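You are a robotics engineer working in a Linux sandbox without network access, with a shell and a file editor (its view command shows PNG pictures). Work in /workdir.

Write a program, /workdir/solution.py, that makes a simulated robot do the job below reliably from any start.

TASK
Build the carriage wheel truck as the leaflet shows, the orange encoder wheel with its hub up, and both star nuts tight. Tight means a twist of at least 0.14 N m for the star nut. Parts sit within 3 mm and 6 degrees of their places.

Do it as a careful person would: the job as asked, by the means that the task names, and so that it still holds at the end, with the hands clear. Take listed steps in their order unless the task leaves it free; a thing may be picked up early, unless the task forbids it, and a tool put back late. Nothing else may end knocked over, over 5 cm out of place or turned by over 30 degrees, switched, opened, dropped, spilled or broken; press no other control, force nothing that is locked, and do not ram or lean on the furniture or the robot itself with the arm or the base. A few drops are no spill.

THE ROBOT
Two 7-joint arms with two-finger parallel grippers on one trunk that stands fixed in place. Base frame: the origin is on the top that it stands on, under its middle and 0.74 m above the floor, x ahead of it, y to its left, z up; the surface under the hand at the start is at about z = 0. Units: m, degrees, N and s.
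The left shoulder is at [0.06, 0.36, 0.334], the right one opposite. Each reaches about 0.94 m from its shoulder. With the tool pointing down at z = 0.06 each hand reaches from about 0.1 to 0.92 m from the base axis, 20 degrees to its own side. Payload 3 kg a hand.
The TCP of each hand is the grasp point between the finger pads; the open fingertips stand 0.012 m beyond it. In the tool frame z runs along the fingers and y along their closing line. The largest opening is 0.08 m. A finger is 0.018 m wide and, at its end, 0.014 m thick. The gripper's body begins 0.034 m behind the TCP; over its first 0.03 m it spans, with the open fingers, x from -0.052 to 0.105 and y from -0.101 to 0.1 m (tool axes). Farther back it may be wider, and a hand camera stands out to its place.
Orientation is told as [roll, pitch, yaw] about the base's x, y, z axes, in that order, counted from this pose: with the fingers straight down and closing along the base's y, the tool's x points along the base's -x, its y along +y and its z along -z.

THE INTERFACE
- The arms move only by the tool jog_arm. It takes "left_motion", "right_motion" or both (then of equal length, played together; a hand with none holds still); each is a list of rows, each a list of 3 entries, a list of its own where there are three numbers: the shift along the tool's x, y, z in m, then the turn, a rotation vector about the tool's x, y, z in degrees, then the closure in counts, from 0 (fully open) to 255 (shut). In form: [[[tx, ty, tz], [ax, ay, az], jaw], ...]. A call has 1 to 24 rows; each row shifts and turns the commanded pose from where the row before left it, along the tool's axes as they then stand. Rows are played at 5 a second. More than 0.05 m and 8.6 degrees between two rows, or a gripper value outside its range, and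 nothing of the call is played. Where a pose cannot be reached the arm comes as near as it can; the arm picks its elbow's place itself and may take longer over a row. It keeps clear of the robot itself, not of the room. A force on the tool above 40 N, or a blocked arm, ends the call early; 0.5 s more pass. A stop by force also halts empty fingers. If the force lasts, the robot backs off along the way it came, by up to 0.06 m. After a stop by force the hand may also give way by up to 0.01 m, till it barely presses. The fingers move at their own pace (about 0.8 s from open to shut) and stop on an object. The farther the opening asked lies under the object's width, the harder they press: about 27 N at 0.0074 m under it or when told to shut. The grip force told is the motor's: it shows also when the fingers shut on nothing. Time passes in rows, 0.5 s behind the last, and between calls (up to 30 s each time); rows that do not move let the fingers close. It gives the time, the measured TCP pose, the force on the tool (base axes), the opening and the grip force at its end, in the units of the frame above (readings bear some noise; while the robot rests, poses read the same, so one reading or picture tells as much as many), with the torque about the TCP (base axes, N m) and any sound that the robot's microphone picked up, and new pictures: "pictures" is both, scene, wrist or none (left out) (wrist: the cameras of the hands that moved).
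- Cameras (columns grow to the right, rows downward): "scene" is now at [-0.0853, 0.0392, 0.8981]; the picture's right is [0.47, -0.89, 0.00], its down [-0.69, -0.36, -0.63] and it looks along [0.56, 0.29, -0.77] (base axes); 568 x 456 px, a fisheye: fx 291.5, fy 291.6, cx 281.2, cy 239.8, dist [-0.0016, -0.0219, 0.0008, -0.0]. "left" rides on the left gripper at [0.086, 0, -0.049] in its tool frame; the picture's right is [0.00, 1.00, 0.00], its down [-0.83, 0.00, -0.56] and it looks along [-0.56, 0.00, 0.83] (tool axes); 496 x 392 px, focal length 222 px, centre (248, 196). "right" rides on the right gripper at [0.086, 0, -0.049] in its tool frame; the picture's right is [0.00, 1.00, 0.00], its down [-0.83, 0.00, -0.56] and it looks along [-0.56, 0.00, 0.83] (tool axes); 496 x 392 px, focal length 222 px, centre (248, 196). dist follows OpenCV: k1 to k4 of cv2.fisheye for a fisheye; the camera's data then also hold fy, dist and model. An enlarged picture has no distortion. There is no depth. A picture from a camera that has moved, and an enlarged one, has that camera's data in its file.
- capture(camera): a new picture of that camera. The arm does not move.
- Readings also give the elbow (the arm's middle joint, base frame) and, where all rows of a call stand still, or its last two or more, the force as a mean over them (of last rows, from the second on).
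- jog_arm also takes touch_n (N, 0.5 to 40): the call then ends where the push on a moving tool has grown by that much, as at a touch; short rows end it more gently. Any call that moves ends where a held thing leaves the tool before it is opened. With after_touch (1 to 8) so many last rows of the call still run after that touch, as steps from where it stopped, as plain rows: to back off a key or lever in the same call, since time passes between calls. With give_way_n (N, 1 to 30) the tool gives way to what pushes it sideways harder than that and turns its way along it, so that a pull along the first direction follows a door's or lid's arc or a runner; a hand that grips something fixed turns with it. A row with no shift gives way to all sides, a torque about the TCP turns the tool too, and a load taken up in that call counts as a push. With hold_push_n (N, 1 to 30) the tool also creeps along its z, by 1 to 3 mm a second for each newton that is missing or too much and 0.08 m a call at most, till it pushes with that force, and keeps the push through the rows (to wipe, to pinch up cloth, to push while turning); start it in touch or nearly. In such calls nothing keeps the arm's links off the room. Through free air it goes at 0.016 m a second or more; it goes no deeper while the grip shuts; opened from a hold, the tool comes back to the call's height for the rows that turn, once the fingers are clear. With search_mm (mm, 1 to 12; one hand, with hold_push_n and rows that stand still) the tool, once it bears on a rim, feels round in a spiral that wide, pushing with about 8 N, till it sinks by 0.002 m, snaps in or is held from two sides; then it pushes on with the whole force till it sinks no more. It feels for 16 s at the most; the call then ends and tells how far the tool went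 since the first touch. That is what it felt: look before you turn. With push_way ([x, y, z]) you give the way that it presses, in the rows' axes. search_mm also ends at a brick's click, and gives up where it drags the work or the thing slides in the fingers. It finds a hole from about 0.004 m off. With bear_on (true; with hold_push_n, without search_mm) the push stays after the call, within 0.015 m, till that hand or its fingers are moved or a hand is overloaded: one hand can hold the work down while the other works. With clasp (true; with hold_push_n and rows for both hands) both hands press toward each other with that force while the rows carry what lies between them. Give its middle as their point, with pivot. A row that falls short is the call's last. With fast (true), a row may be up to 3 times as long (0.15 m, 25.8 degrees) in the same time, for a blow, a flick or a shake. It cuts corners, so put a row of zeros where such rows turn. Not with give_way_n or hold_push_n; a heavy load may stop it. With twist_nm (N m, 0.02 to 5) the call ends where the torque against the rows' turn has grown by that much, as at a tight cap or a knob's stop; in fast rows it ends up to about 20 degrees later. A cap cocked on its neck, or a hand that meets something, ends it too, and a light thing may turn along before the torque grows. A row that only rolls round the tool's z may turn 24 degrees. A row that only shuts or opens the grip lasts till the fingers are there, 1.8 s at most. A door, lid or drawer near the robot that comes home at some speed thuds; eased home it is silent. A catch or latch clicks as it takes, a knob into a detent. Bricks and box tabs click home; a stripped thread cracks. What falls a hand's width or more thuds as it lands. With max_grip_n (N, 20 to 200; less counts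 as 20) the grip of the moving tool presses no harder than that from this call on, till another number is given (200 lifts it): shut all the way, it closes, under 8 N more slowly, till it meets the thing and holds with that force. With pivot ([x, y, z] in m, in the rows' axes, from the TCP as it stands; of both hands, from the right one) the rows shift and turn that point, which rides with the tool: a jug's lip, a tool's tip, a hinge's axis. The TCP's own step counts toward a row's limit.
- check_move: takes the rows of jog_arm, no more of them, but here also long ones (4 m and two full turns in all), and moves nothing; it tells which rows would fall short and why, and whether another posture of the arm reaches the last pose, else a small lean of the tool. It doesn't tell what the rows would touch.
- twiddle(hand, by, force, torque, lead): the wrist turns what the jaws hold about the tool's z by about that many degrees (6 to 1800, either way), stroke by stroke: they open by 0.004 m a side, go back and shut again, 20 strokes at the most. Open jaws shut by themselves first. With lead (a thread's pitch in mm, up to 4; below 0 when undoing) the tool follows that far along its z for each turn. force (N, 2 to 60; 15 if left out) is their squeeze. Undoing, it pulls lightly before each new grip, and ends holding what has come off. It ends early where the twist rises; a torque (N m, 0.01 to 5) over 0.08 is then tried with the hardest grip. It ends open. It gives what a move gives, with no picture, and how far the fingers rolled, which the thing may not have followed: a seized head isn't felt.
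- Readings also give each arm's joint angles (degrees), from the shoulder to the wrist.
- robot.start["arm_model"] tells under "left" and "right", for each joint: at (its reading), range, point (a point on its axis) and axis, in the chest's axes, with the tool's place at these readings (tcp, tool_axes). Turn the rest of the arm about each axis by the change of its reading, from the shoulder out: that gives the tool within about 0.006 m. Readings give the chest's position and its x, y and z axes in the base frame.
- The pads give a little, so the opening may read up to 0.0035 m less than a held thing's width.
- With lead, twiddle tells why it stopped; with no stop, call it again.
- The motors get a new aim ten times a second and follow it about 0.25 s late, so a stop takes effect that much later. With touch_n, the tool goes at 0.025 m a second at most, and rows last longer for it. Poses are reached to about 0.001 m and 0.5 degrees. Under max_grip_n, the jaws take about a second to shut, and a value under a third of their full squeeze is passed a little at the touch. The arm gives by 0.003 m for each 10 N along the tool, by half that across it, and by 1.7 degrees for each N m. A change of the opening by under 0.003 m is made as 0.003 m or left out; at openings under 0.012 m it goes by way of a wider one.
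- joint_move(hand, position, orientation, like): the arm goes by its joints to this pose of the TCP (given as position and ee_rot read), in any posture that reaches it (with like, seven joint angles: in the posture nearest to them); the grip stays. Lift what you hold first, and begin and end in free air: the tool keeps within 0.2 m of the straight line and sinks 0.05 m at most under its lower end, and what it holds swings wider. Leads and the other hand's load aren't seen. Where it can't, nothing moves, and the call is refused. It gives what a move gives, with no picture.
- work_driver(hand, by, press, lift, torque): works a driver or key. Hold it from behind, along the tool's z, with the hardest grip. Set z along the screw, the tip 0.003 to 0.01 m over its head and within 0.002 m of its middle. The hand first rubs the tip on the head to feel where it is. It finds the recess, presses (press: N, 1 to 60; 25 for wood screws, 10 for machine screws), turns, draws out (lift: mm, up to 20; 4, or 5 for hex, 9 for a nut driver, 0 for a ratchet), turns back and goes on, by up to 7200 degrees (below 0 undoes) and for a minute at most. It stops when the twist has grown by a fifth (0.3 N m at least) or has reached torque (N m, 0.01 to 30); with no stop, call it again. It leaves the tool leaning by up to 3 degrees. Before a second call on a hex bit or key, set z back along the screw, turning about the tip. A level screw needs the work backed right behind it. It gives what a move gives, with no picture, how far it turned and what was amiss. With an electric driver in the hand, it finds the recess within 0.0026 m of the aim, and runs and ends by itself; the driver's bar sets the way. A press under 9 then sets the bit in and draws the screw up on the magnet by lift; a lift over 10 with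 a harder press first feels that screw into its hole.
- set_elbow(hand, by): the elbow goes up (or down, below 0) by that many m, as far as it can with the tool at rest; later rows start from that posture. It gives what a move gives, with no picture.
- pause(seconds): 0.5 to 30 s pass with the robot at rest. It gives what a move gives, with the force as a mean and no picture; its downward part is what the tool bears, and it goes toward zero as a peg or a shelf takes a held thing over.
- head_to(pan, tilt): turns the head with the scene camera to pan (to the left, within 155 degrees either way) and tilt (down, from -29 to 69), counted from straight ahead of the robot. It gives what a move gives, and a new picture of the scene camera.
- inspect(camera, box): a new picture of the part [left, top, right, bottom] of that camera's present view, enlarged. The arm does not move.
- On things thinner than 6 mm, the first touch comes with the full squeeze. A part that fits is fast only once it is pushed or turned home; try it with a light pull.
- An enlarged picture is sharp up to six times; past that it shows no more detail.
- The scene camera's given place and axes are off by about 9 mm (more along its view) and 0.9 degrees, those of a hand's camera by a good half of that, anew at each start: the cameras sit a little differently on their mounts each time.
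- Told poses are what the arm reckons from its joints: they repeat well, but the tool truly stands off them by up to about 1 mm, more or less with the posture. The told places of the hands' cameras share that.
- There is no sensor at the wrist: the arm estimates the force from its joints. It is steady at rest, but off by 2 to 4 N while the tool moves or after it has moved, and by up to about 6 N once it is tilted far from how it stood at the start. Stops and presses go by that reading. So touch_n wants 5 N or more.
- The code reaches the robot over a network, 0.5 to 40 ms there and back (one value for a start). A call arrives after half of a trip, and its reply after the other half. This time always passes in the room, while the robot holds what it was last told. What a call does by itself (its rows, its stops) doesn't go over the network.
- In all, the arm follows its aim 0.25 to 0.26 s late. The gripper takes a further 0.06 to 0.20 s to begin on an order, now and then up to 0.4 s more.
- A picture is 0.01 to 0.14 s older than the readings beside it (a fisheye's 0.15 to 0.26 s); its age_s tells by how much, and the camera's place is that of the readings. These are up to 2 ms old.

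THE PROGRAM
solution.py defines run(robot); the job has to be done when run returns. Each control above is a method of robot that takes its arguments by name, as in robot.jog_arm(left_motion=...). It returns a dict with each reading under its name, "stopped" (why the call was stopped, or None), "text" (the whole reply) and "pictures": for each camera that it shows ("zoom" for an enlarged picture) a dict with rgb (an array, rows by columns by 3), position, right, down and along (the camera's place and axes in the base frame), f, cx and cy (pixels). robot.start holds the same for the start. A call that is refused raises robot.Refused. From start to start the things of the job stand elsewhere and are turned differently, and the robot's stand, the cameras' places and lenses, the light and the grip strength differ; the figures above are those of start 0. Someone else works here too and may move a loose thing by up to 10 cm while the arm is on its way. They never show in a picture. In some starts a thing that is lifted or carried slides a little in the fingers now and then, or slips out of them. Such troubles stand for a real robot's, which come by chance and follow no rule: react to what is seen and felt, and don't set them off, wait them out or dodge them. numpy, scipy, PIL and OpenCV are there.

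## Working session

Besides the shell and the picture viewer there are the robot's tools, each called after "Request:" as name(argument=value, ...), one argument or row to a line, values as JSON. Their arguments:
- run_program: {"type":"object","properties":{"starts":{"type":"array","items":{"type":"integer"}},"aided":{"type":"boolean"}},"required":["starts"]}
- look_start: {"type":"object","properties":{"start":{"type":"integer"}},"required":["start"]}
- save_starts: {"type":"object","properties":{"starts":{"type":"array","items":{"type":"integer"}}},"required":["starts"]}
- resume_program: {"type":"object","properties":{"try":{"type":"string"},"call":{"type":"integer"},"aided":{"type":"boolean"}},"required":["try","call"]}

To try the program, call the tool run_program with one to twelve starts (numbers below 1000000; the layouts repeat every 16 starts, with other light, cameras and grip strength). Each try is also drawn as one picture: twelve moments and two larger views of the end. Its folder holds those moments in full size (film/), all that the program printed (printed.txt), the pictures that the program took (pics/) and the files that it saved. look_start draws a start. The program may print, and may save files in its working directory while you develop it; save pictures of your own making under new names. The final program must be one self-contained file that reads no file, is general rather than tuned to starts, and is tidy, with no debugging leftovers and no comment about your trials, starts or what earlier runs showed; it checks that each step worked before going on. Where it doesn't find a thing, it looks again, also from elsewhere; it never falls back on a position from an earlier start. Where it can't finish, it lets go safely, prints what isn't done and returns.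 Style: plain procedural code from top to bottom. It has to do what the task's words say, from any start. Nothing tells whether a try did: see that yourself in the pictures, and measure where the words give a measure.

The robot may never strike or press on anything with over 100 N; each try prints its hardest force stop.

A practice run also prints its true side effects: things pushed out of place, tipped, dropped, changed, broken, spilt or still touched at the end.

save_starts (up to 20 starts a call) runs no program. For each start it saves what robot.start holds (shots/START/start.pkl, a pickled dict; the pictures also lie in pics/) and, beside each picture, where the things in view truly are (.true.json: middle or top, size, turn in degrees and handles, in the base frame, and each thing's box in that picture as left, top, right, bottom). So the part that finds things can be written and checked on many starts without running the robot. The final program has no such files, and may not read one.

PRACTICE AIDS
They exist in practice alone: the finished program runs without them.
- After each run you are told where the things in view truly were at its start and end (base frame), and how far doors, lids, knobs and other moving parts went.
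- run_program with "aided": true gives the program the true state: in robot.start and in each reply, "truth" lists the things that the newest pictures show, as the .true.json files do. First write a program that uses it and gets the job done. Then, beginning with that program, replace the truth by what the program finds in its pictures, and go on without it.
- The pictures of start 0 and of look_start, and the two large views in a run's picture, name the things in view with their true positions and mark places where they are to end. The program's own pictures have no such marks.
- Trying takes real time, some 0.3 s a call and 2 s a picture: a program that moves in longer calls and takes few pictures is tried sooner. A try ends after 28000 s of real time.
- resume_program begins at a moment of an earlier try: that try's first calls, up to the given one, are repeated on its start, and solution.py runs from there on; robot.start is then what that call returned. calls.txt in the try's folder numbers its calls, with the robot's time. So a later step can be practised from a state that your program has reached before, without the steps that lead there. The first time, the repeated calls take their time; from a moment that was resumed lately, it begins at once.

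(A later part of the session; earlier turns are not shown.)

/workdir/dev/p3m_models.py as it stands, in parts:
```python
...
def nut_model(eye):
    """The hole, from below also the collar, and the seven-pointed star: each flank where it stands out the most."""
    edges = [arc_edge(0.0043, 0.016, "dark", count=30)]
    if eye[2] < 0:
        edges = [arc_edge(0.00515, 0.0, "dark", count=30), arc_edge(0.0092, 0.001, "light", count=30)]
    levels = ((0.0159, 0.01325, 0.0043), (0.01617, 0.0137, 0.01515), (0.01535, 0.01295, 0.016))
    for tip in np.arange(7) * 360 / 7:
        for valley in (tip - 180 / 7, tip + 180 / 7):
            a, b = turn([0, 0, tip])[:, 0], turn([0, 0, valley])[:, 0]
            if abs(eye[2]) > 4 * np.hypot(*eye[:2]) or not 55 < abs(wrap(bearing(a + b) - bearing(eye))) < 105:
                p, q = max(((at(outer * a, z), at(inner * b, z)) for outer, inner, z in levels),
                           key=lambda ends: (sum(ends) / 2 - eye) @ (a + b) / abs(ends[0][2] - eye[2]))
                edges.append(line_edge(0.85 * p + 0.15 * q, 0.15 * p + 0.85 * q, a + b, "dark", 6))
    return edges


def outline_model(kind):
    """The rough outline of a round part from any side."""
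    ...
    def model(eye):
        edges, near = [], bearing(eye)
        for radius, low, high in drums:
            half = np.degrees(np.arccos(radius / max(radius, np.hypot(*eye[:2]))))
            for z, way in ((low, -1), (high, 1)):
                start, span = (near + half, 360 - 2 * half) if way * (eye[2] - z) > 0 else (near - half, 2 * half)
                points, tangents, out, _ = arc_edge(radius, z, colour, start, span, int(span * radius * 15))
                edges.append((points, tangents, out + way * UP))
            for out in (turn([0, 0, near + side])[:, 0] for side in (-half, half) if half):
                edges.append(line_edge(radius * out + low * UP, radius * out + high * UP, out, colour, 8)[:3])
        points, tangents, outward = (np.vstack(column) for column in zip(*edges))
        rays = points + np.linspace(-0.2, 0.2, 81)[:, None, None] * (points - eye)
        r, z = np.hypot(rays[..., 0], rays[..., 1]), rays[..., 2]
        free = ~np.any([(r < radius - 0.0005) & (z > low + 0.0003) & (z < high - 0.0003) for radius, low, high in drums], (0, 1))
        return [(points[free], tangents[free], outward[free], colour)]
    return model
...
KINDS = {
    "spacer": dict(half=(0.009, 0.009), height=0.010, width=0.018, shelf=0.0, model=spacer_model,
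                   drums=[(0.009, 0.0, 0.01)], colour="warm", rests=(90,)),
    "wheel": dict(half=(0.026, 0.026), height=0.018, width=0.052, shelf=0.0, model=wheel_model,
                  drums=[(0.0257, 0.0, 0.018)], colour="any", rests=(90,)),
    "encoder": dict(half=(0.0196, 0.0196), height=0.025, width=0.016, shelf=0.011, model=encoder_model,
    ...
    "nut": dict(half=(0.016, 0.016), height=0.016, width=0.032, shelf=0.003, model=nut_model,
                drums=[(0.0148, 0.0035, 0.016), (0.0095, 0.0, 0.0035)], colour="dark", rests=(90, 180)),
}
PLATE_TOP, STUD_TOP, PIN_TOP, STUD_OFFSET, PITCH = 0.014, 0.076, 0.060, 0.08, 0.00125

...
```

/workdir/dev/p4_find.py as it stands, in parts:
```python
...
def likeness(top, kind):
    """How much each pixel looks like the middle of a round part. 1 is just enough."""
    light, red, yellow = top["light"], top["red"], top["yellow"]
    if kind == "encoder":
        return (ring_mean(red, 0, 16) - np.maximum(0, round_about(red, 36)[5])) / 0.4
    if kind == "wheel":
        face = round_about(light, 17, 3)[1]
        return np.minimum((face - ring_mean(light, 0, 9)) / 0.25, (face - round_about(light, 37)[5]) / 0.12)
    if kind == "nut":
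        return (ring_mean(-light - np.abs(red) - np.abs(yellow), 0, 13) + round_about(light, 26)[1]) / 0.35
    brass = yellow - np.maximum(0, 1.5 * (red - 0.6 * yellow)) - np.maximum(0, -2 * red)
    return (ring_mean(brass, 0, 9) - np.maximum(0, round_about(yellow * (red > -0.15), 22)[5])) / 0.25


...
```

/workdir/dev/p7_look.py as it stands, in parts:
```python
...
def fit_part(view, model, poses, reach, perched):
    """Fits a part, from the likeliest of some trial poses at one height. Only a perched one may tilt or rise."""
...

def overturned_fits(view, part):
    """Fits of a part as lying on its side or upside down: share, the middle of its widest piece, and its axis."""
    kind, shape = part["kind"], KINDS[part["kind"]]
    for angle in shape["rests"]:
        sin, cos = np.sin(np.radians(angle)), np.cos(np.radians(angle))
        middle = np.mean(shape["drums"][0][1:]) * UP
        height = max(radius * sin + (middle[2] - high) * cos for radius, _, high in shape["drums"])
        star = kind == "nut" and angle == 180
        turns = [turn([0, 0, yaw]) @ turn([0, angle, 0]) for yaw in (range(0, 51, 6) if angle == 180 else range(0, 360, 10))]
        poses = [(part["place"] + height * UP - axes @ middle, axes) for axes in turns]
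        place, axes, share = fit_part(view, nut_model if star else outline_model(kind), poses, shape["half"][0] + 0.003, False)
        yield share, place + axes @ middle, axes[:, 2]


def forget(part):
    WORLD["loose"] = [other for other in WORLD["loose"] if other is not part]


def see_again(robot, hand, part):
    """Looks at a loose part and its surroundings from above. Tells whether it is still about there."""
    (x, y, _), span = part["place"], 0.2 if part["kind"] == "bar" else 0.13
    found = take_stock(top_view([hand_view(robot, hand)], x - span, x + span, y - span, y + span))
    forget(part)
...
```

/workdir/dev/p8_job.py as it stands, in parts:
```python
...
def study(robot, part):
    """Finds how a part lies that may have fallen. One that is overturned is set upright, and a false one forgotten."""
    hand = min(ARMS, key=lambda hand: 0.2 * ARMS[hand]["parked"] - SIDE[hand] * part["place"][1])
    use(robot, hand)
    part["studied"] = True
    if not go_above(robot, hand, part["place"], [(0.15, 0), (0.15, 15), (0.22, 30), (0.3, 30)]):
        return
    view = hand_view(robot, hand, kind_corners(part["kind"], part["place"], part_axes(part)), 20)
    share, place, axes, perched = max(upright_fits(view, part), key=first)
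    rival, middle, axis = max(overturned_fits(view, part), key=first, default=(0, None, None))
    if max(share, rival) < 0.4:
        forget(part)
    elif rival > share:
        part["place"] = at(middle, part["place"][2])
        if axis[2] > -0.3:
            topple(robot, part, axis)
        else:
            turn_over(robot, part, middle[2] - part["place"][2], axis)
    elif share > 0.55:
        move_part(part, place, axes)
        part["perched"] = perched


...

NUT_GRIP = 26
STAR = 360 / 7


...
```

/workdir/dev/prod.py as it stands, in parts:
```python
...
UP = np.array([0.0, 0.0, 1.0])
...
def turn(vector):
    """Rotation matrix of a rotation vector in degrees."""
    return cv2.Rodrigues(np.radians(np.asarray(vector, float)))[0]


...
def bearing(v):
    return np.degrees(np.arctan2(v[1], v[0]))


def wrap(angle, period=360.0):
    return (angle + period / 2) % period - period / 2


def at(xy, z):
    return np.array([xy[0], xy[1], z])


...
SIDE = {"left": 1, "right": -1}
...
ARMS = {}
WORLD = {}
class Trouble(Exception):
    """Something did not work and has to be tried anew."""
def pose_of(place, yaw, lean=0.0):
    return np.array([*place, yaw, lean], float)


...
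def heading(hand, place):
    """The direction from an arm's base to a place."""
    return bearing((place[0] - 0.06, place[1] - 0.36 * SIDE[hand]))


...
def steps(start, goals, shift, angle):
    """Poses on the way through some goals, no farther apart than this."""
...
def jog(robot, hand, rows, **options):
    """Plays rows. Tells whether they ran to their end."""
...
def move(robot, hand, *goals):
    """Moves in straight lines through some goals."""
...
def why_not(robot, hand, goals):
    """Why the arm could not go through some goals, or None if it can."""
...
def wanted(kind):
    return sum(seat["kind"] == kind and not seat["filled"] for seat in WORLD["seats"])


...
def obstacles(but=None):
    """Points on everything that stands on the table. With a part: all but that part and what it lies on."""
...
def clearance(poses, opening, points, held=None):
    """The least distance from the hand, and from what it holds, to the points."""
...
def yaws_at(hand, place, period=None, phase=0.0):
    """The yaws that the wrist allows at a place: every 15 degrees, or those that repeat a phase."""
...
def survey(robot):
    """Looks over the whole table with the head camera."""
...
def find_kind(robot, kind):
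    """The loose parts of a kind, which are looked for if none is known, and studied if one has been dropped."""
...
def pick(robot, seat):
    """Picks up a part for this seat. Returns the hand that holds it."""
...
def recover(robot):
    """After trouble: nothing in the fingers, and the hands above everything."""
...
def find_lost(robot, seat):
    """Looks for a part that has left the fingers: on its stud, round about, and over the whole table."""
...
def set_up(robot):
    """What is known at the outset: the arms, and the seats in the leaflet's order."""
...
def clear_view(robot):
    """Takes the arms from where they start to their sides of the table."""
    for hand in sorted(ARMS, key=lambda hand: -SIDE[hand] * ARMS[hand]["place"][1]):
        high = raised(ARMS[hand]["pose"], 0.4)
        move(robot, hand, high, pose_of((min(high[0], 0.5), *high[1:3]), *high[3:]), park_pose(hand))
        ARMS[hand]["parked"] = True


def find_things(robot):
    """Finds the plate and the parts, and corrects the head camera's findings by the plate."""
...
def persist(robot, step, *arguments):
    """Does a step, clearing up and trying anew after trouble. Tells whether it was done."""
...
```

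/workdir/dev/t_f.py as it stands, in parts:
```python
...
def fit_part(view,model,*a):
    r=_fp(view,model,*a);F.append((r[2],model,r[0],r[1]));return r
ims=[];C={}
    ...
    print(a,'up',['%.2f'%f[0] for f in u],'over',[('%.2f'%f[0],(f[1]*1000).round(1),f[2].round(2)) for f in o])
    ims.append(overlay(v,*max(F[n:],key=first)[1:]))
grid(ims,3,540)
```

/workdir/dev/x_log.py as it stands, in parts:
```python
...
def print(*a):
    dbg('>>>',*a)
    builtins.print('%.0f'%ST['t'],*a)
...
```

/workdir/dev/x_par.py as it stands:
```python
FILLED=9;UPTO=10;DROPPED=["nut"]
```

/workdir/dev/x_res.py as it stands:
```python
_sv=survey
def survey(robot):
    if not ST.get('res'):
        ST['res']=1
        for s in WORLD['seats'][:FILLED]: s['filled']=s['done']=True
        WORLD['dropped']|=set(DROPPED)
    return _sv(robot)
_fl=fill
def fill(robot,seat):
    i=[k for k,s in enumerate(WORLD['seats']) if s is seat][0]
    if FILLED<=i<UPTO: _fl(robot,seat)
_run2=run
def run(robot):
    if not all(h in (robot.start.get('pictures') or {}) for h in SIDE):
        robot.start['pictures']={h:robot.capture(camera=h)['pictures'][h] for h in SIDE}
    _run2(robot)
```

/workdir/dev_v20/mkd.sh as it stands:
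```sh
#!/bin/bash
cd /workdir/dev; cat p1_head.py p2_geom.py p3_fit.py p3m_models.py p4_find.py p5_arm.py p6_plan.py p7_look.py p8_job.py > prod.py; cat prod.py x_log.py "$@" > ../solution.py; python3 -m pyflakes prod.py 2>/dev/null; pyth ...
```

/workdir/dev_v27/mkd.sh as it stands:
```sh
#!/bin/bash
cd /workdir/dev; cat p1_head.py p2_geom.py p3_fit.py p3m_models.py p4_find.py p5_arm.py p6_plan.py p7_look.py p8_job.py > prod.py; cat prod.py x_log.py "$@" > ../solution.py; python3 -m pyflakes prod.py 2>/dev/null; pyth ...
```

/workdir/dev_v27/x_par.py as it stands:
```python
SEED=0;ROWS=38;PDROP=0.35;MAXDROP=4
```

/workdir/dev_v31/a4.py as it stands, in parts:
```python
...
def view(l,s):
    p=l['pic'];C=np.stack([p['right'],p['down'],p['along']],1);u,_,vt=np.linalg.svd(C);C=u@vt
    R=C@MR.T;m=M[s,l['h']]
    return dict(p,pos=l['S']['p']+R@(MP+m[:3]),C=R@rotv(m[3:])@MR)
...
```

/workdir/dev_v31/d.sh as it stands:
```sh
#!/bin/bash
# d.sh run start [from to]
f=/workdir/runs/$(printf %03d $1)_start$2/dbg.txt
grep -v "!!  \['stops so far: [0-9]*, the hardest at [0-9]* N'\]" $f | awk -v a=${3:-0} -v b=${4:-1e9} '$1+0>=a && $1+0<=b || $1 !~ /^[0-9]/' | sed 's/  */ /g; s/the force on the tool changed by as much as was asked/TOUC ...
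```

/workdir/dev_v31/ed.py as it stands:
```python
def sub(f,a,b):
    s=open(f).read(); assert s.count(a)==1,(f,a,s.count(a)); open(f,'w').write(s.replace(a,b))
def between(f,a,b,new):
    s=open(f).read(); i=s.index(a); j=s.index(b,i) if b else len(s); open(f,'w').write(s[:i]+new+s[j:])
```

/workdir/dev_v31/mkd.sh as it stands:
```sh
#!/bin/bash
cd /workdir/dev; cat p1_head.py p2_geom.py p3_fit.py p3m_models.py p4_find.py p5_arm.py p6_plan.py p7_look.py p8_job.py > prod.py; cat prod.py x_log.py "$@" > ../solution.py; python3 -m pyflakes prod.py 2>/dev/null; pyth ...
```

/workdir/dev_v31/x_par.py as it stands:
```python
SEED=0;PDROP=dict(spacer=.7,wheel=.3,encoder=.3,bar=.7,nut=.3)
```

View /workdir/pics/m.png

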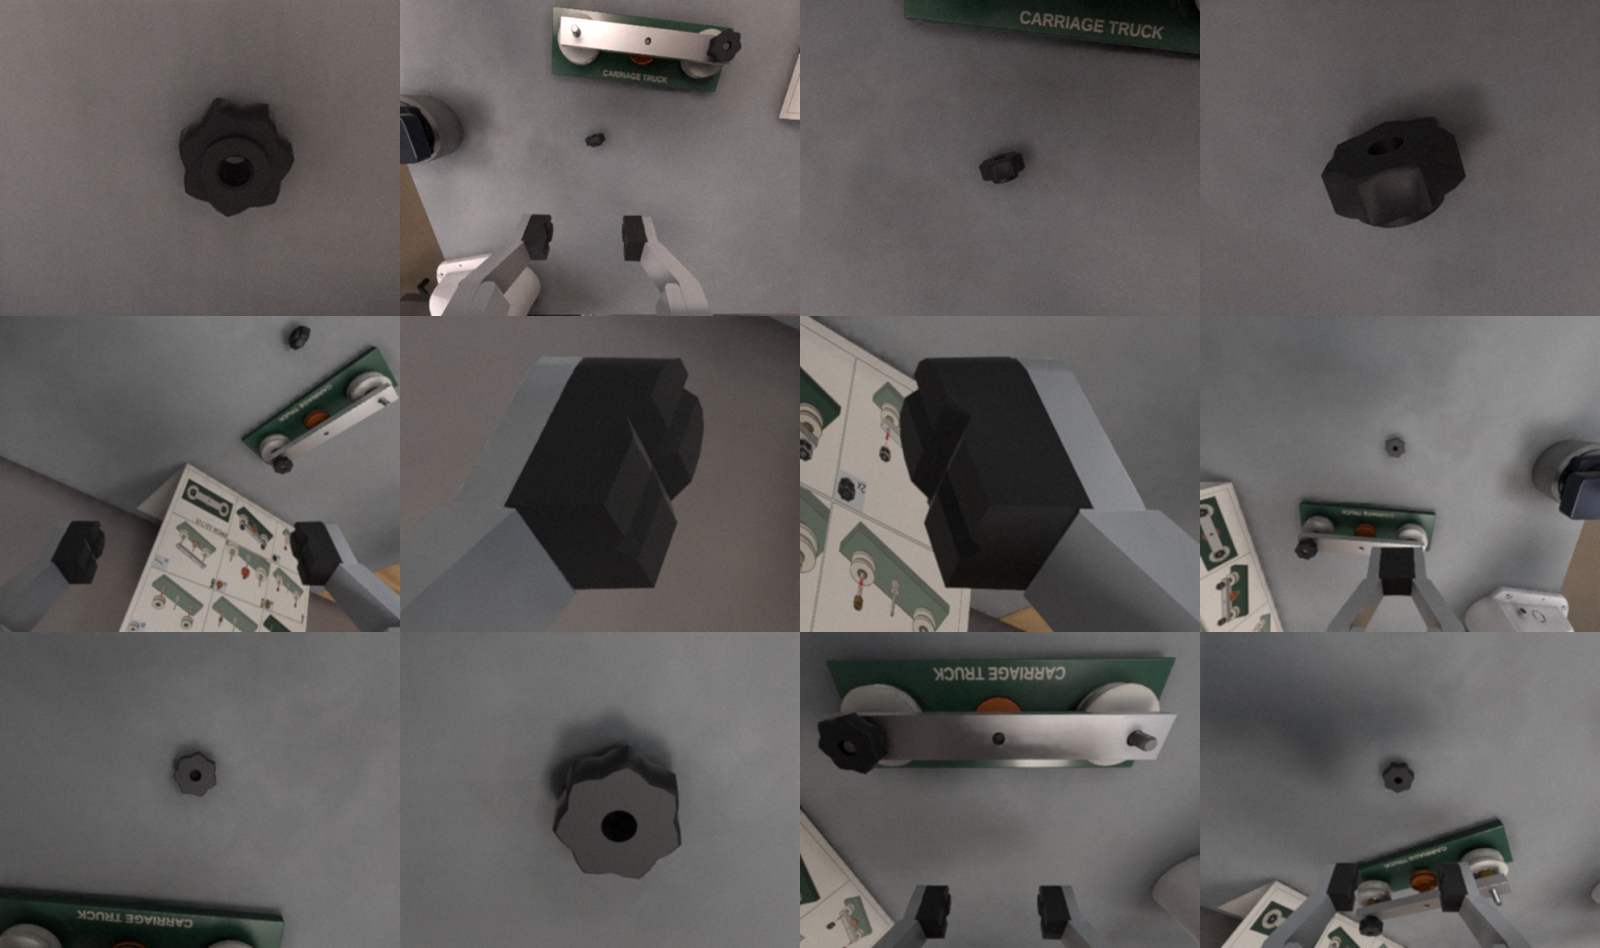

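```bash
cd /workdir/dev; export OMP_NUM_THREADS=1; cat > /tmp/e.py <<'E'
from ed import *
sub('p3m_models.py','''        points, tangents, outward = (np.vstack(column) for column in zip(*edges))
        rays''','''        points, tangents, outward = (np.vstack(column) for column in zip(*edges))
        rays''')
sub('p3m_models.py','''        return [(points[free], tangents[free], outward[free], colour)]''','''        if kind == "nut":
            star = np.hypot(*points[:, :2].T) > 0.012
            points[star, :2] *= 1.09 - 0.18 * np.abs(wrap(bearing(points[star].T) - 180, STAR) / STAR * 2)[:, None]
        return [(points[free], tangents[free], outward[free], colour)]''')
sub('p3m_models.py','PLATE_TOP, STUD_TOP, PIN_TOP, STUD_OFFSET, PITCH = 0.014, 0.076, 0.060, 0.08, 0.00125','PLATE_TOP, STUD_TOP, PIN_TOP, STUD_OFFSET, PITCH, STAR = 0.014, 0.076, 0.060, 0.08, 0.00125, 360 / 7')
sub('p8_job.py','NUT_GRIP = 26\nSTAR = 360 / 7\n','NUT_GRIP = 26\n')
sub('p3m_models.py','''np.arange(7) * 360 / 7:
        for valley in (tip - 180 / 7, tip + 180 / 7):''','''np.arange(7) * STAR:
        for valley in (tip - STAR / 2, tip + STAR / 2):''')
sub('p3m_models.py','(0.0148, 0.0035, 0.016), (0.0095, 0.0, 0.0035)','(0.0146, 0.004, 0.0157), (0.0095, 0.0, 0.004)')
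E
PYTHONPATH=. python3 /tmp/e.py; ./mkd.sh;  python3 t_f.py 32:58:8:nut:271:-25 32:58:7:nut:271:-25 32:58:5:nut:344:260 32:58:14:nut:278:-53 | cut -c1-250; echo 'FILLED=2;UPTO=4;DROPPED=["wheel"]' > x_par.py; ./mkd.sh x_par.py x_res.py
```

```text
1782 prod.py
32:58:8:nut:271:-25 up ['0.23', '0.23', '0.29', '0.23'] over [('0.38', array([268.9, -24.9,  14.6]), array([-0.32,  0.95,  0.  ])), ('0.21', array([268.9, -34.2,   5.9]), array([-0., -0., -1.]))]
32:58:7:nut:271:-25 up ['0.28', '0.28', '0.43'] over [('0.81', array([269.1, -24.6,  14.5]), array([-0.25,  0.97, -0.  ])), ('0.26', array([268.8, -32.1,   5.9]), array([-0., -0., -1.]))]
32:58:5:nut:344:260 up ['0.36'] over [('0.26', array([346.8, 266.9,  14.6]), array([0.61, 0.8 , 0.  ])), ('0.78', array([351.4, 266.1,   5.9]), array([ 0., -0., -1.]))]
32:58:14:nut:278:-53 up ['0.82', '0.35'] over [('0.22', array([267.1, -54.2,  14.7]), array([-1.  , -0.05, -0.  ])), ('0.41', array([275.2, -44.8,   6.1]), array([-0.,  0., -1.]))]
1782 prod.py
```

View /workdir/pics/m.png

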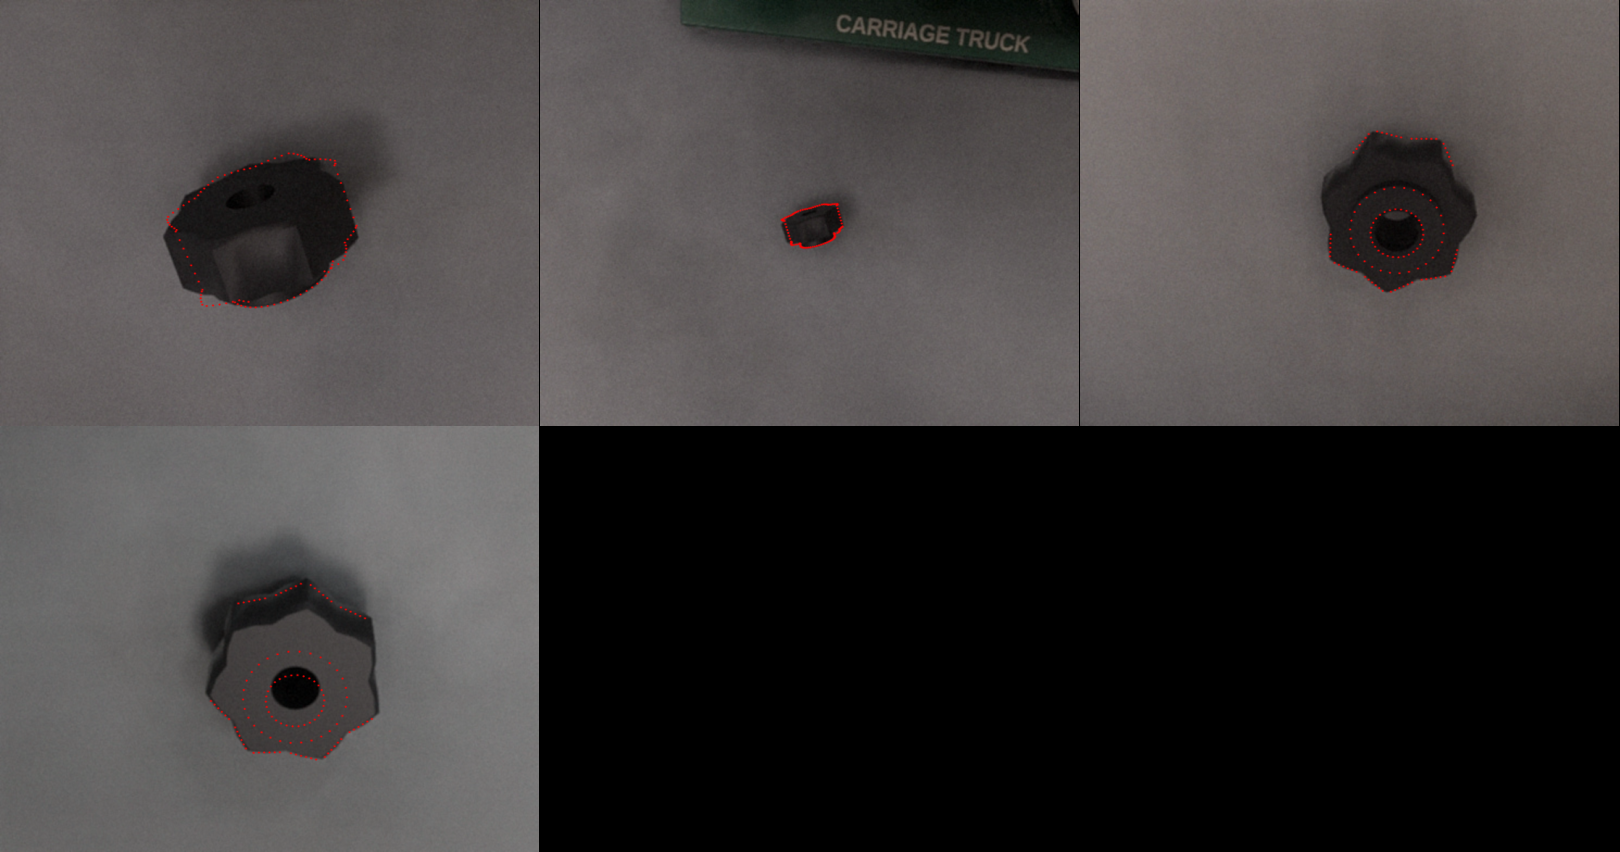

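Request:
resume_program(
  try="031_start51",
  call=399,
)

```text
start 51: the program ran to its end; ended at 556 s after 171 calls; force stops 1, the hardest at 50 N; side effects: none; picture: runs/033_start51/film.png
truly, at the start (base frame, m): truck plate middle [0.175, 0.137, 0.038], turned -50.0 degrees; brass spacer middle [0.433, 0.075, 0.005], turned -69.0 degrees; grooved wheel middle [0.464, 0.422, 0.009], turned -115.0 degrees; brass spacer middle [0.423, 0.006, 0.005], turned -118.0 degrees; brass spacer middle [0.499, -0.016, 0.005], turned -173.0 degrees; grooved wheel middle [0.369, -0.143, 0.009], turned 156.0 degrees; encoder wheel middle [0.147, -0.185, 0.013], turned -91.0 degrees; keeper bar middle [0.438, 0.257, 0.005], turned -69.0 degrees; star nut middle [0.329, 0.126, 0.008], turned -162.0 degrees; star nut middle [0.23, -0.092, 0.008], turned 50.0 degrees; leaflet middle [0.646, 0.099, 0.133], turned -93.0 degrees
truly, at the end (base frame, m): truck plate middle [0.175, 0.137, 0.038], turned -50.0 degrees; grooved wheel middle [0.123, 0.198, 0.033], turned 115.0 degrees; brass spacer middle [0.122, 0.198, 0.019], turned -35.0 degrees; grooved wheel middle [0.226, 0.076, 0.033], turned 54.0 degrees; encoder wheel middle [0.147, -0.185, 0.013], turned -91.0 degrees; keeper bar middle [0.438, 0.257, 0.005], turned -69.0 degrees; star nut middle [0.329, 0.126, 0.008], turned -162.0 degrees; star nut middle [0.23, -0.092, 0.008], turned 50.0 degrees
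556 Not done: spacer, spacer, encoder, bar, nut, nut.
real 153 cpu 36 pics 35 checks 25 calls 169 elbow 0.50
```

```bash
cd /workdir/dev; export OMP_NUM_THREADS=1; W=200 ./d.sh 33 51 | grep "fits\|topple\|stock\|Trouble\|!!"; cat > /tmp/e.py <<'E'
from ed import *
between('p3m_models.py','        if kind == "nut":\n            star','        return [(points[free]','')
sub('p3m_models.py','(0.0146, 0.004, 0.0157), (0.0095, 0.0, 0.004)','(0.015, 0.0035, 0.016), (0.0095, 0.0, 0.0035)')
between('p7_look.py','def overturned_fits','def forget','''def overturned_fits(view, part):
    """Fits of a part as lying on its side or upside down: share, the middle of its widest piece, and its axis.

    The rough outline is fitted in a smaller picture, where it fits more easily and so counts for less.
    """
    kind, shape = part["kind"], KINDS[part["kind"]]
    small = dict({key: view[key] for key in ("place", "axes", "tool")}, **{key: view[key] / 2 for key in ("f", "cx", "cy")},
                 rgb=cv2.resize(view["rgb"], None, fx=0.5, fy=0.5, interpolation=cv2.INTER_AREA))
    for angle in shape["rests"]:
        sin, cos = np.sin(np.radians(angle)), np.cos(np.radians(angle))
        middle = np.mean(shape["drums"][0][1:]) * UP
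        height = max(radius * sin + (middle[2] - high) * cos for radius, _, high in shape["drums"])
        yaws = range(0, 51, 6) if angle == 180 else range(0, 360, 10)
        turns = [turn([0, 0, yaw]) @ turn([0, angle, 0]) for yaw in yaws]
        poses = [(part["place"] + height * UP - axes @ middle, axes) for axes in turns]
        rough = kind != "nut" or angle < 180
        sight = (small, outline_model(kind)) if rough else (view, nut_model)
        place, axes, share = fit_part(*sight, poses, shape["half"][0] + 0.003, False)
        yield share - 0.15 * rough, place + axes @ middle, axes[:, 2]


''')
E
PYTHONPATH=. python3 /tmp/e.py; ./mkd.sh; sed -i 's/F.append((r\[2\],model,r\[0\],r\[1\]))/F.append((r[2],view,model,r[0],r[1]))/; s/overlay(v,\*max/overlay(*max/' t_f.py; python3 t_f.py 32:58:8:nut:271:-25 32:58:5:nut:344:260 32:58:14:nut:278:-53 30:38:16:spacer:224:-18 30:38:13:spacer:280:231 30:38:33:spacer:232:-7 30:38:59:wheel:218:-15 31:51:79:wheel:465:421 31:51:80:wheel:234:59:14 31:56:85:encoder:423:-10 31:54:125:spacer:405:-2 | sed 's/array//g' | cut -c1-200
```

```text
 369.9 #13 stock -1 enc(128,-177)1.6 whe(438,429)4.0 nut(301,134)2.7 nut(206,-82)2.6 spa(471,-6)3.4 spa(298,317)3.2 bar(409,265)2.5 whe(273,-3)1.1 whe(-10,-275)1.0 whe(42,-264)1.0 whe(387,-560)1.0
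 393.6 #33 fits wheel [460.96 421.41 0. ] v5 0.78 0.84 0.85 0.85 0.51 0.19 [(array([455., 427., 26.]), array([ 0.98, -0.18, -0. ]))]
 401.8 #37 fits wheel [295.96 -10.59 0. ] v6 0.09 0.10 0.11 0.20 0.14 0.60 [(array([284., -20., 25.]), array([ 0.89, 0.46, -0. ]))]
 401.8 #37 topple ('wheel', '')
 433.8 #59 stock 11 enc(150,-177)1.1 whe(315,-1)3.4 whe(234,59)1.3 nut(235,-92)1.9 spa(497,-19)3.6 whe(64,275)1.1
 437.8 #63 fits wheel [314.61 -1.26 0. ] v12 0.98 0.97 0.98 0.98 0.58 0.23 [(array([312., -16., 26.]), array([-0.01, 1. , -0. ]))]
 454.9 #74 stock 14 whe(313,0)2.0 nut(330,117)2.9 nut(235,-92)2.5
 516.8 #129 stock 25 whe(465,423)3.0 whe(425,293)1.1 whe(401,340)1.0
1786 prod.py
32:58:8:nut:271:-25 up ['0.23', '0.23', '0.29', '0.23'] over [('0.45', ([268.6, -25.1,  14.9]), ([-0.36,  0.93, -0.  ])), ('0.29', ([268.3, -34.5,   6.2]), ([-0.,  0., -1.]))]
32:58:5:nut:344:260 up ['0.36'] over [('0.29', ([347.3, 270. ,  14.8]), ([ 0.85, -0.53,  0.  ])), ('0.78', ([351.3, 266.2,   6.3]), ([ 0., -0., -1.]))]
32:58:14:nut:278:-53 up ['0.82', '0.35'] over [('0.35', ([275.5, -50.2,  15.1]), ([ 0.,  1., -0.])), ('0.41', ([275.2, -45. ,   6.4]), ([-0.,  0., -1.]))]
30:38:16:spacer:224:-18 up ['0.21', '0.05', '0.30'] over [('0.53', ([223.3, -18.8,   8.9]), ([-0.65, -0.76, -0.  ]))]
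30:38:13:spacer:280:231 up ['0.95'] over [('0.17', ([280.2, 230.8,   9. ]), ([-0.34,  0.94,  0.  ]))]
30:38:33:spacer:232:-7 up ['0.77'] over [('0.14', ([232.2,  -6.4,   9. ]), ([-0.87,  0.49, -0.  ]))]
30:38:59:wheel:218:-15 up ['0.42', '0.88', '0.88', '0.88', '0.45'] over [('0.25', ([224.8, -18.8,  25.8]), ([-0.93,  0.37, -0.  ]))]
31:51:79:wheel:465:421 up ['0.95'] over [('0.22', ([468.5, 420.2,  25.6]), ([-0.95,  0.3 , -0.  ]))]
31:51:80:wheel:234:59:14 up ['0.10', '0.10'] over [('0.20', ([229. ,  57.4,  39.6]), ([ 0.93,  0.38, -0.  ]))]
31:56:85:encoder:423:-10 up ['1.00', '0.19'] over [('0.37', ([414.6, -12.2,  18.1]), ([ 0.31,  0.74, -0.6 ])), ('0.31', ([420.8, -10.6,  19.3]), ([ 0.,  0., -1.]))]
31:54:125:spacer:405:-2 up ['0.90'] over [('0.30', ([405. ,  -0.3,   8.9]), ([-0.98,  0.19,  0.  ]))]
```

```bash
cd /workdir/dev; sed -i 's/    if max(share, rival) < 0.4:/    if max(share, rival) < 0.35:/' p8_job.py; cat x_drop2.py
```

```text
# fault injection: drops parts near the plate's edge
import random
_pick=pick;DROP=dict(n=0,kinds=[])
def truth_of(robot,hand,k,p):
    T=[t for t in robot.capture(camera='scene').get('truth',[])+robot.capture(camera=hand).get('truth',[]) if k in t['name'] and (k!='wheel' or 'groo' in t['name'])]
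    T={tuple(t['centre']):t for t in T}.values()
    return min(T,key=lambda t:apart(t['centre'],p)+any(s['filled'] and np.linalg.norm(seat_place(s)+KINDS[s['kind']]['height']/2*UP-t['centre'])<.004 for s in WORLD['seats']),default=None)
def pick(robot,seat):
    h=_pick(robot,seat);a=ARMS[h];k=seat['kind']
    if 'rng' not in DROP: DROP['rng']=random.Random(int(robot.start['left_position'][0]*1e4)+SEED)
    R=DROP['rng']
    if R.random()<PDROP[k] and not seat.get('dropped'):
        seat['dropped']=True
        r=KINDS[k]['half'][1]
        q=np.array([R.uniform(-.1,.1),R.choice((-1,1))*(0.04+R.uniform(-0.3,0.8)*r),0])
        p=WORLD['plate'][0]+turn([0,0,WORLD['plate'][1]])@q
        if not go_to_best(robot,h,rank(h,[[pose_of(at(p,0.12),y)] for y in yaws_at(h,p)],a['opening'],obstacles())): return h
        w=int(255*(1-(a['opening']+0.005)/0.08));held=a['held'];a['held']=None
        jog(robot,h,[[[0,0,0],[0,0,0],w]]*4);jog(robot,h,[[[0,0,0],[0,0,0],255]]);a['held']=held
        t=truth_of(robot,h,k,p)
        print('DROP %s at plate(%.0f,%.0f) ->'%(k,*(q[:2]*1e3)),t and (np.round((np.array(t['centre'])-WORLD['plate'][0])@turn([0,0,WORLD['plate'][1]])*1e3).astype(int).tolist(),'tilt',t['tilt']))
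        dbg('truth',t and t['centre'])
        check_grip(h)
    return h
def tighten(robot,seat): return min(ARMS,key=lambda h:ARMS[h]['parked'])
_shh=seat_height
def seat_height(robot,hand,seat):
    r=_shh(robot,hand,seat)
    return 0 if seat['kind']=='nut' else r
```

```bash
cd /workdir/dev; cat > x_drop3.py <<'E'


# experiment: tumble parts, then set them upright again
import random
def truths(robot,k):
    T=[t for c in ('scene','left','right') for t in robot.capture(camera=c).get('truth',[]) if k in t['name'] and (k!='wheel' or 'groo' in t['name'])]
    return sorted({(int(t['centre'][0]*1e3),int(t['centre'][1]*1e3),int(t['centre'][2]*1e3),t.get('tilt')) for t in T})
def tumble(robot,k,R):
    seat=[s for s in WORLD['seats'] if s['kind']==k][0]
    if WORLD['lost']: find_lost(robot,seat)
    h=pick(robot,seat);a=ARMS[h];pts=obstacles()
    spots=[np.array([x,y,0]) for x in np.arange(.2,.45,.03) for y in np.arange(-.3,.31,.03)]
    spots.sort(key=lambda s:-min(.07,np.hypot(*(pts[:,:2]-s[:2]).T).min())+R.random()*.03)
    lean=R.uniform(70,100)
    for p in spots[:6]:
        for yaw in sorted(yaws_at(h,p),key=lambda y:abs(y-heading(h,p)-SIDE[h]*-100)):
            g=[pose_of(at(p,.16),yaw,0),pose_of(at(p,.16),yaw,lean),pose_of(at(p,.11),yaw,lean)]
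            if clearance(steps(a['pose'],g,.02,10),a['opening'],pts)>.01 and not why_not(robot,h,g): break
        else: continue
        break
    else: raise Trouble('no tumble')
    move(robot,h,*g)
    w=int(255*(1-(a['opening']+0.012)/0.08));held=a['held'];a['held']=None
    jog(robot,h,[[[0,0,0],[0,0,0],w]]*4);jog(robot,h,[[[0,0,0],[0,0,0],255]]);a['jaw']=255
    move(robot,h,g[1],g[0]);a['held']=held
    print('TUMBLE',k,int(lean),'at',p[:2],truths(robot,k))
    recover(robot)
def right(robot,k):
    seat=[s for s in WORLD['seats'] if s['kind']==k][0]
    if WORLD['lost']: find_lost(robot,seat)
    ps=find_kind(robot,k)
    if len(ps)<wanted(k): survey(robot);ps=find_kind(robot,k)
    print('  RIGHTED',[tuple((p['place']*1e3).astype(int).tolist()) for p in ps],truths(robot,k))
def _run(robot):
    set_up(robot);R=random.Random(int(robot.start['left_position'][0]*1e4)+SEED)
    clear_view(robot);find_things(robot)
    for k in ORDER:
        if persist(robot,tumble,k,R): persist(robot,right,k)
    persist(robot,withdraw)
E
echo 'SEED=0;ORDER="encoder nut wheel encoder nut encoder spacer".split()' > x_par.py; ./mkd.sh x_par.py x_drop3.py
```

```text
1786 prod.py
```

Request:
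run_program(
  starts=[48,50,53,55],
  aided=true,
)

```text
start 48: the program ran to its end; ended at 861 s after 832 calls; force stops 0; side effects: none; picture: runs/034_start48/film.png
truly, at the start (base frame, m): truck plate middle [0.318, 0.087, 0.038], turned -88.0 degrees; grooved wheel middle [0.435, 0.226, 0.009], turned 141.0 degrees; brass spacer middle [0.501, -0.175, 0.005], turned -76.0 degrees; grooved wheel middle [0.3, -0.136, 0.009], turned -40.0 degrees; encoder wheel middle [0.282, -0.368, 0.013], turned 124.0 degrees; keeper bar middle [0.446, -0.015, 0.005], turned 113.0 degrees; star nut middle [0.193, 0.124, 0.008], turned 74.0 degrees; star nut middle [0.139, 0.008, 0.008], turned -166.0 degrees; leaflet middle [0.619, 0.202, 0.133], turned -89.0 degrees
truly, at the end (base frame, m): truck plate middle [0.318, 0.087, 0.038], turned -88.0 degrees; brass spacer middle [0.145, 0.07, 0.005], turned 78.0 degrees; grooved wheel middle [0.41, 0.12, 0.009], turned -115.0 degrees; grooved wheel middle [0.299, -0.136, 0.009], turned -40.0 degrees; encoder wheel middle [0.343, -0.15, 0.013], turned -97.0 degrees; keeper bar middle [0.446, -0.015, 0.005], turned 113.0 degrees; star nut middle [0.193, -0.158, 0.008], turned -44.0 degrees; star nut middle [0.195, 0.239, 0.008], turned 103.0 degrees
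74 TUMBLE encoder 86 at [ 0.38 -0.3 ] [(478, -357, 13, 126)]
111   RIGHTED [(179, -95, 0)] [(180, -95, 13, 0)]
156 TUMBLE nut 94 at [ 0.2 -0. ] []
278   RIGHTED [(194, 124, 0), (196, 240, 0)] [(193, 124, 8, 0), (195, 239, 8, 0)]
317 TUMBLE wheel 77 at [0.44 0.15] [(300, -136, 9, 0), (410, 120, 9, 180)]
341   RIGHTED [(409, 120, 0), (299, -136, 0)] [(300, -136, 9, 0), (410, 120, 9, 180)]
385 TUMBLE encoder 78 at [ 0.35 -0.24] [(340, -218, 13, 126)]
423   RIGHTED [(173, -65, 0)] [(174, -66, 13, 0)]
498 TUMBLE nut 82 at [ 0.41 -0.27] []
589   RIGHTED [(196, 239, 0), (192, -158, 0)] [(193, -158, 8, 0), (195, 239, 8, 0)]
626 Trouble: the arm fell short.
676 TUMBLE encoder 91 at [ 0.44 -0.27] [(343, -150, 13, 0)]
687   RIGHTED [(342, -150, 0)] [(343, -150, 13, 0)]
726 Trouble: the arm fell short.
758 TUMBLE spacer 71 at [ 0.29 -0.24] [(145, 70, 5, 0), (295, -195, 5, 0), (306, 465, 5, 0), (513, 182, 8, 90)]
851   RIGHTED [(305, 464, 0), (294, -194, 0), (144, 69, 0)] [(145, 70, 5, 0), (295, -195, 5, 0), (306, 465, 5, 0), (513, 182, 8, 90)]
real 662 cpu 151 pics 109 checks 247 calls 832 elbow 0.25

start 50: the program ran to its end; ended at 778 s after 783 calls; force stops 0; side effects: none; picture: runs/034_start50/film.png
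truly, at the start (base frame, m): truck plate middle [0.281, 0.006, 0.038], turned -91.0 degrees; grooved wheel middle [0.188, 0.142, 0.009], turned 169.0 degrees; brass spacer middle [0.46, 0.106, 0.005], turned -50.0 degrees; grooved wheel middle [0.115, 0.038, 0.009], turned 149.0 degrees; encoder wheel middle [0.491, -0.345, 0.013], turned -157.0 degrees; keeper bar middle [0.373, -0.078, 0.005], turned 97.0 degrees; star nut middle [0.148, 0.209, 0.008], turned -163.0 degrees; star nut middle [0.264, -0.334, 0.008], turned -170.0 degrees; leaflet middle [0.626, 0.059, 0.133], turned -87.0 degrees
truly, at the end (base frame, m): 
61 TUMBLE encoder 95 at [0.32 0.3 ] [(389, 118, 13, 126)]
115   RIGHTED [(390, 276, 0)] [(391, 276, 13, 0)]
151 TUMBLE nut 92 at [ 0.35 -0.27] [(148, 209, 8, 0), (375, -280, 8, 0)]
181   RIGHTED [(148, 209, 0), (375, -279, 0)] [(148, 209, 8, 0), (375, -280, 8, 0)]
224 TUMBLE wheel 73 at [0.29 0.3 ] []
256   RIGHTED [(114, 38, 0), (258, 272, 0)] []
300 TUMBLE encoder 77 at [ 0.26 -0.27] []
367   RIGHTED [(266, -207, 0)] []
436 TUMBLE nut 98 at [ 0.44 -0.27] []
510   RIGHTED [(398, -262, 0), (148, 209, 0)] []
572 TUMBLE encoder 96 at [ 0.29 -0.21] []
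596   RIGHTED [(375, -205, 0)] []
623 Trouble: no tumble.
678 TUMBLE spacer 78 at [0.44 0.18] []
770   RIGHTED [(458, 106, 0), (174, -203, 0), (339, 411, 0), (270, -209, 0)] []
real 584 cpu 112 pics 93 checks 275 calls 783 elbow 0.35

start 53: the program ran to its end; ended at 2197 s after 2293 calls; force stops 0; side effects: none; picture: runs/034_start53/film.png
truly, at the start (base frame, m): truck plate middle [0.239, -0.049, 0.038], turned 91.0 degrees; brass spacer middle [0.315, -0.141, 0.005], turned 28.0 degrees; grooved wheel middle [0.497, 0.137, 0.009], turned -36.0 degrees; brass spacer middle [0.381, -0.211, 0.005], turned 86.0 degrees; brass spacer middle [0.348, -0.082, 0.005], turned -162.0 degrees; grooved wheel middle [0.281, -0.25, 0.009], turned 2.0 degrees; encoder wheel middle [0.409, -0.309, 0.013], turned -125.0 degrees; keeper bar middle [0.404, -0.019, 0.005], turned -89.0 degrees; star nut middle [0.3, 0.252, 0.008], turned -88.0 degrees; star nut middle [0.44, -0.191, 0.008], turned -120.0 degrees; leaflet middle [0.615, -0.153, 0.133], turned -79.0 degrees
truly, at the end (base frame, m): 
61 TUMBLE encoder 72 at [0.2  0.27] [(160, 320, 13, 125)]
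105   RIGHTED [(164, 315, 0)] [(160, 320, 13, 125)]
145 TUMBLE nut 77 at [0.41 0.3 ] [(300, 252, 8, 0), (441, 285, 8, 180)]
193 Trouble: the nut has slipped out of the fingers.
264   RIGHTED [(207, 146, 0), (300, 252, 0)] [(207, 147, 8, 0), (300, 252, 8, 0)]
306 TUMBLE wheel 81 at [0.44 0.27] []
332   RIGHTED [(417, 222, 0), (281, -250, 0)] []
391 Trouble: no encoder was found in reach.
473 Trouble: no encoder was found in reach.
550 Trouble: no encoder was found in reach.
630 Trouble: no encoder was found in reach.
710 Trouble: no encoder was found in reach.
791 Trouble: no encoder was found in reach.
875 Trouble: no encoder was found in reach.
954 Trouble: no encoder was found in reach.
1027 Trouble: no encoder was found in reach.
1106 Trouble: no encoder was found in reach.
1176 TUMBLE nut 82 at [0.26 0.15] [(230, 153, 8, 180), (300, 252, 8, 0)]
1308   RIGHTED [(234, 181, 0), (300, 252, 0)] []
1373 Trouble: no encoder was found in reach.
1448 Trouble: no encoder was found in reach.
1525 Trouble: no encoder was found in reach.
1604 Trouble: no encoder was found in reach.
1685 Trouble: no encoder was found in reach.
1762 Trouble: no encoder was found in reach.
1837 Trouble: no encoder was found in reach.
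1917 Trouble: no encoder was found in reach.
1996 Trouble: no encoder was found in reach.
2075 Trouble: no encoder was found in reach.
2124 TUMBLE spacer 73 at [ 0.41 -0.21] []
2189   RIGHTED [(347, -81, 0), (352, 165, 0), (423, -220, 0), (315, -140, 0)] []
real 1473 cpu 275 pics 135 checks 1186 calls 2293 elbow 0.29

start 55: the program ran to its end; ended at 861 s after 789 calls; force stops 0; side effects: none; picture: runs/034_start55/film.png
truly, at the start (base frame, m): truck plate middle [0.267, 0.057, 0.038], turned -88.0 degrees; grooved wheel middle [0.405, 0.44, 0.009], turned 46.0 degrees; grooved wheel middle [0.169, -0.041, 0.009], turned -80.0 degrees; encoder wheel middle [0.305, -0.339, 0.013], turned 39.0 degrees; keeper bar middle [0.374, 0.037, 0.005], turned 73.0 degrees; star nut middle [0.406, 0.19, 0.008], turned -80.0 degrees; star nut middle [0.445, -0.21, 0.008], turned 177.0 degrees; leaflet middle [0.568, 0.163, 0.133], turned -95.0 degrees
truly, at the end (base frame, m): truck plate middle [0.267, 0.057, 0.038], turned -88.0 degrees; brass spacer middle [0.168, -0.051, 0.005], turned 111.0 degrees; grooved wheel middle [0.405, 0.44, 0.009], turned 46.0 degrees; brass spacer middle [0.029, -0.086, 0.005], turned -85.0 degrees; grooved wheel middle [0.445, -0.333, 0.009], turned -109.0 degrees; encoder wheel middle [0.269, -0.175, 0.013], turned -95.0 degrees; keeper bar middle [0.374, 0.037, 0.005], turned 73.0 degrees; star nut middle [0.406, 0.19, 0.008], turned -80.0 degrees; star nut middle [0.39, -0.144, 0.008], turned -56.0 degrees
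57 TUMBLE encoder 90 at [ 0.2  -0.18] [(276, -141, 13, 0)]
79   RIGHTED [(275, -141, 0)] [(276, -141, 13, 0)]
120 TUMBLE nut 79 at [ 0.41 -0.3 ] [(369, -196, 8, 180), (406, 190, 8, 0)]
212   RIGHTED [(406, 189, 0), (399, -161, 0)] [(400, -162, 8, 0), (406, 190, 8, 0)]
252 TUMBLE wheel 95 at [ 0.41 -0.27] [(405, 440, 9, 0), (445, -333, 9, 0)]
288   RIGHTED [(405, 439, 0), (444, -332, 0)] [(405, 440, 9, 0), (445, -333, 9, 0)]
331 TUMBLE encoder 79 at [ 0.23 -0.15] [(420, -216, 13, 126)]
388   RIGHTED [(265, -176, 0)] [(266, -177, 13, 0)]
439 TUMBLE nut 90 at [ 0.44 -0.15] [(405, -141, 8, 180), (406, 190, 8, 0)]
559   RIGHTED [(406, 189, 0), (390, -143, 0)] [(390, -144, 8, 0), (406, 190, 8, 0)]
612 TUMBLE encoder 93 at [ 0.2  -0.15] [(225, -172, 18, 90)]
691   RIGHTED [(267, -175, 13)] [(269, -175, 13, 180)]
754 TUMBLE spacer 79 at [ 0.2  -0.24] [(29, -86, 5, 0), (87, 119, 5, 0), (157, -38, 8, 90), (325, 244, 5, 0)]
852   RIGHTED [(86, 118, 0), (325, 242, 0), (28, -86, 0), (167, -52, 0)] [(29, -86, 5, 0), (168, -51, 5, 0), (325, 244, 5, 0)]
real 634 cpu 136 pics 97 checks 238 calls 789 elbow 0.26
```

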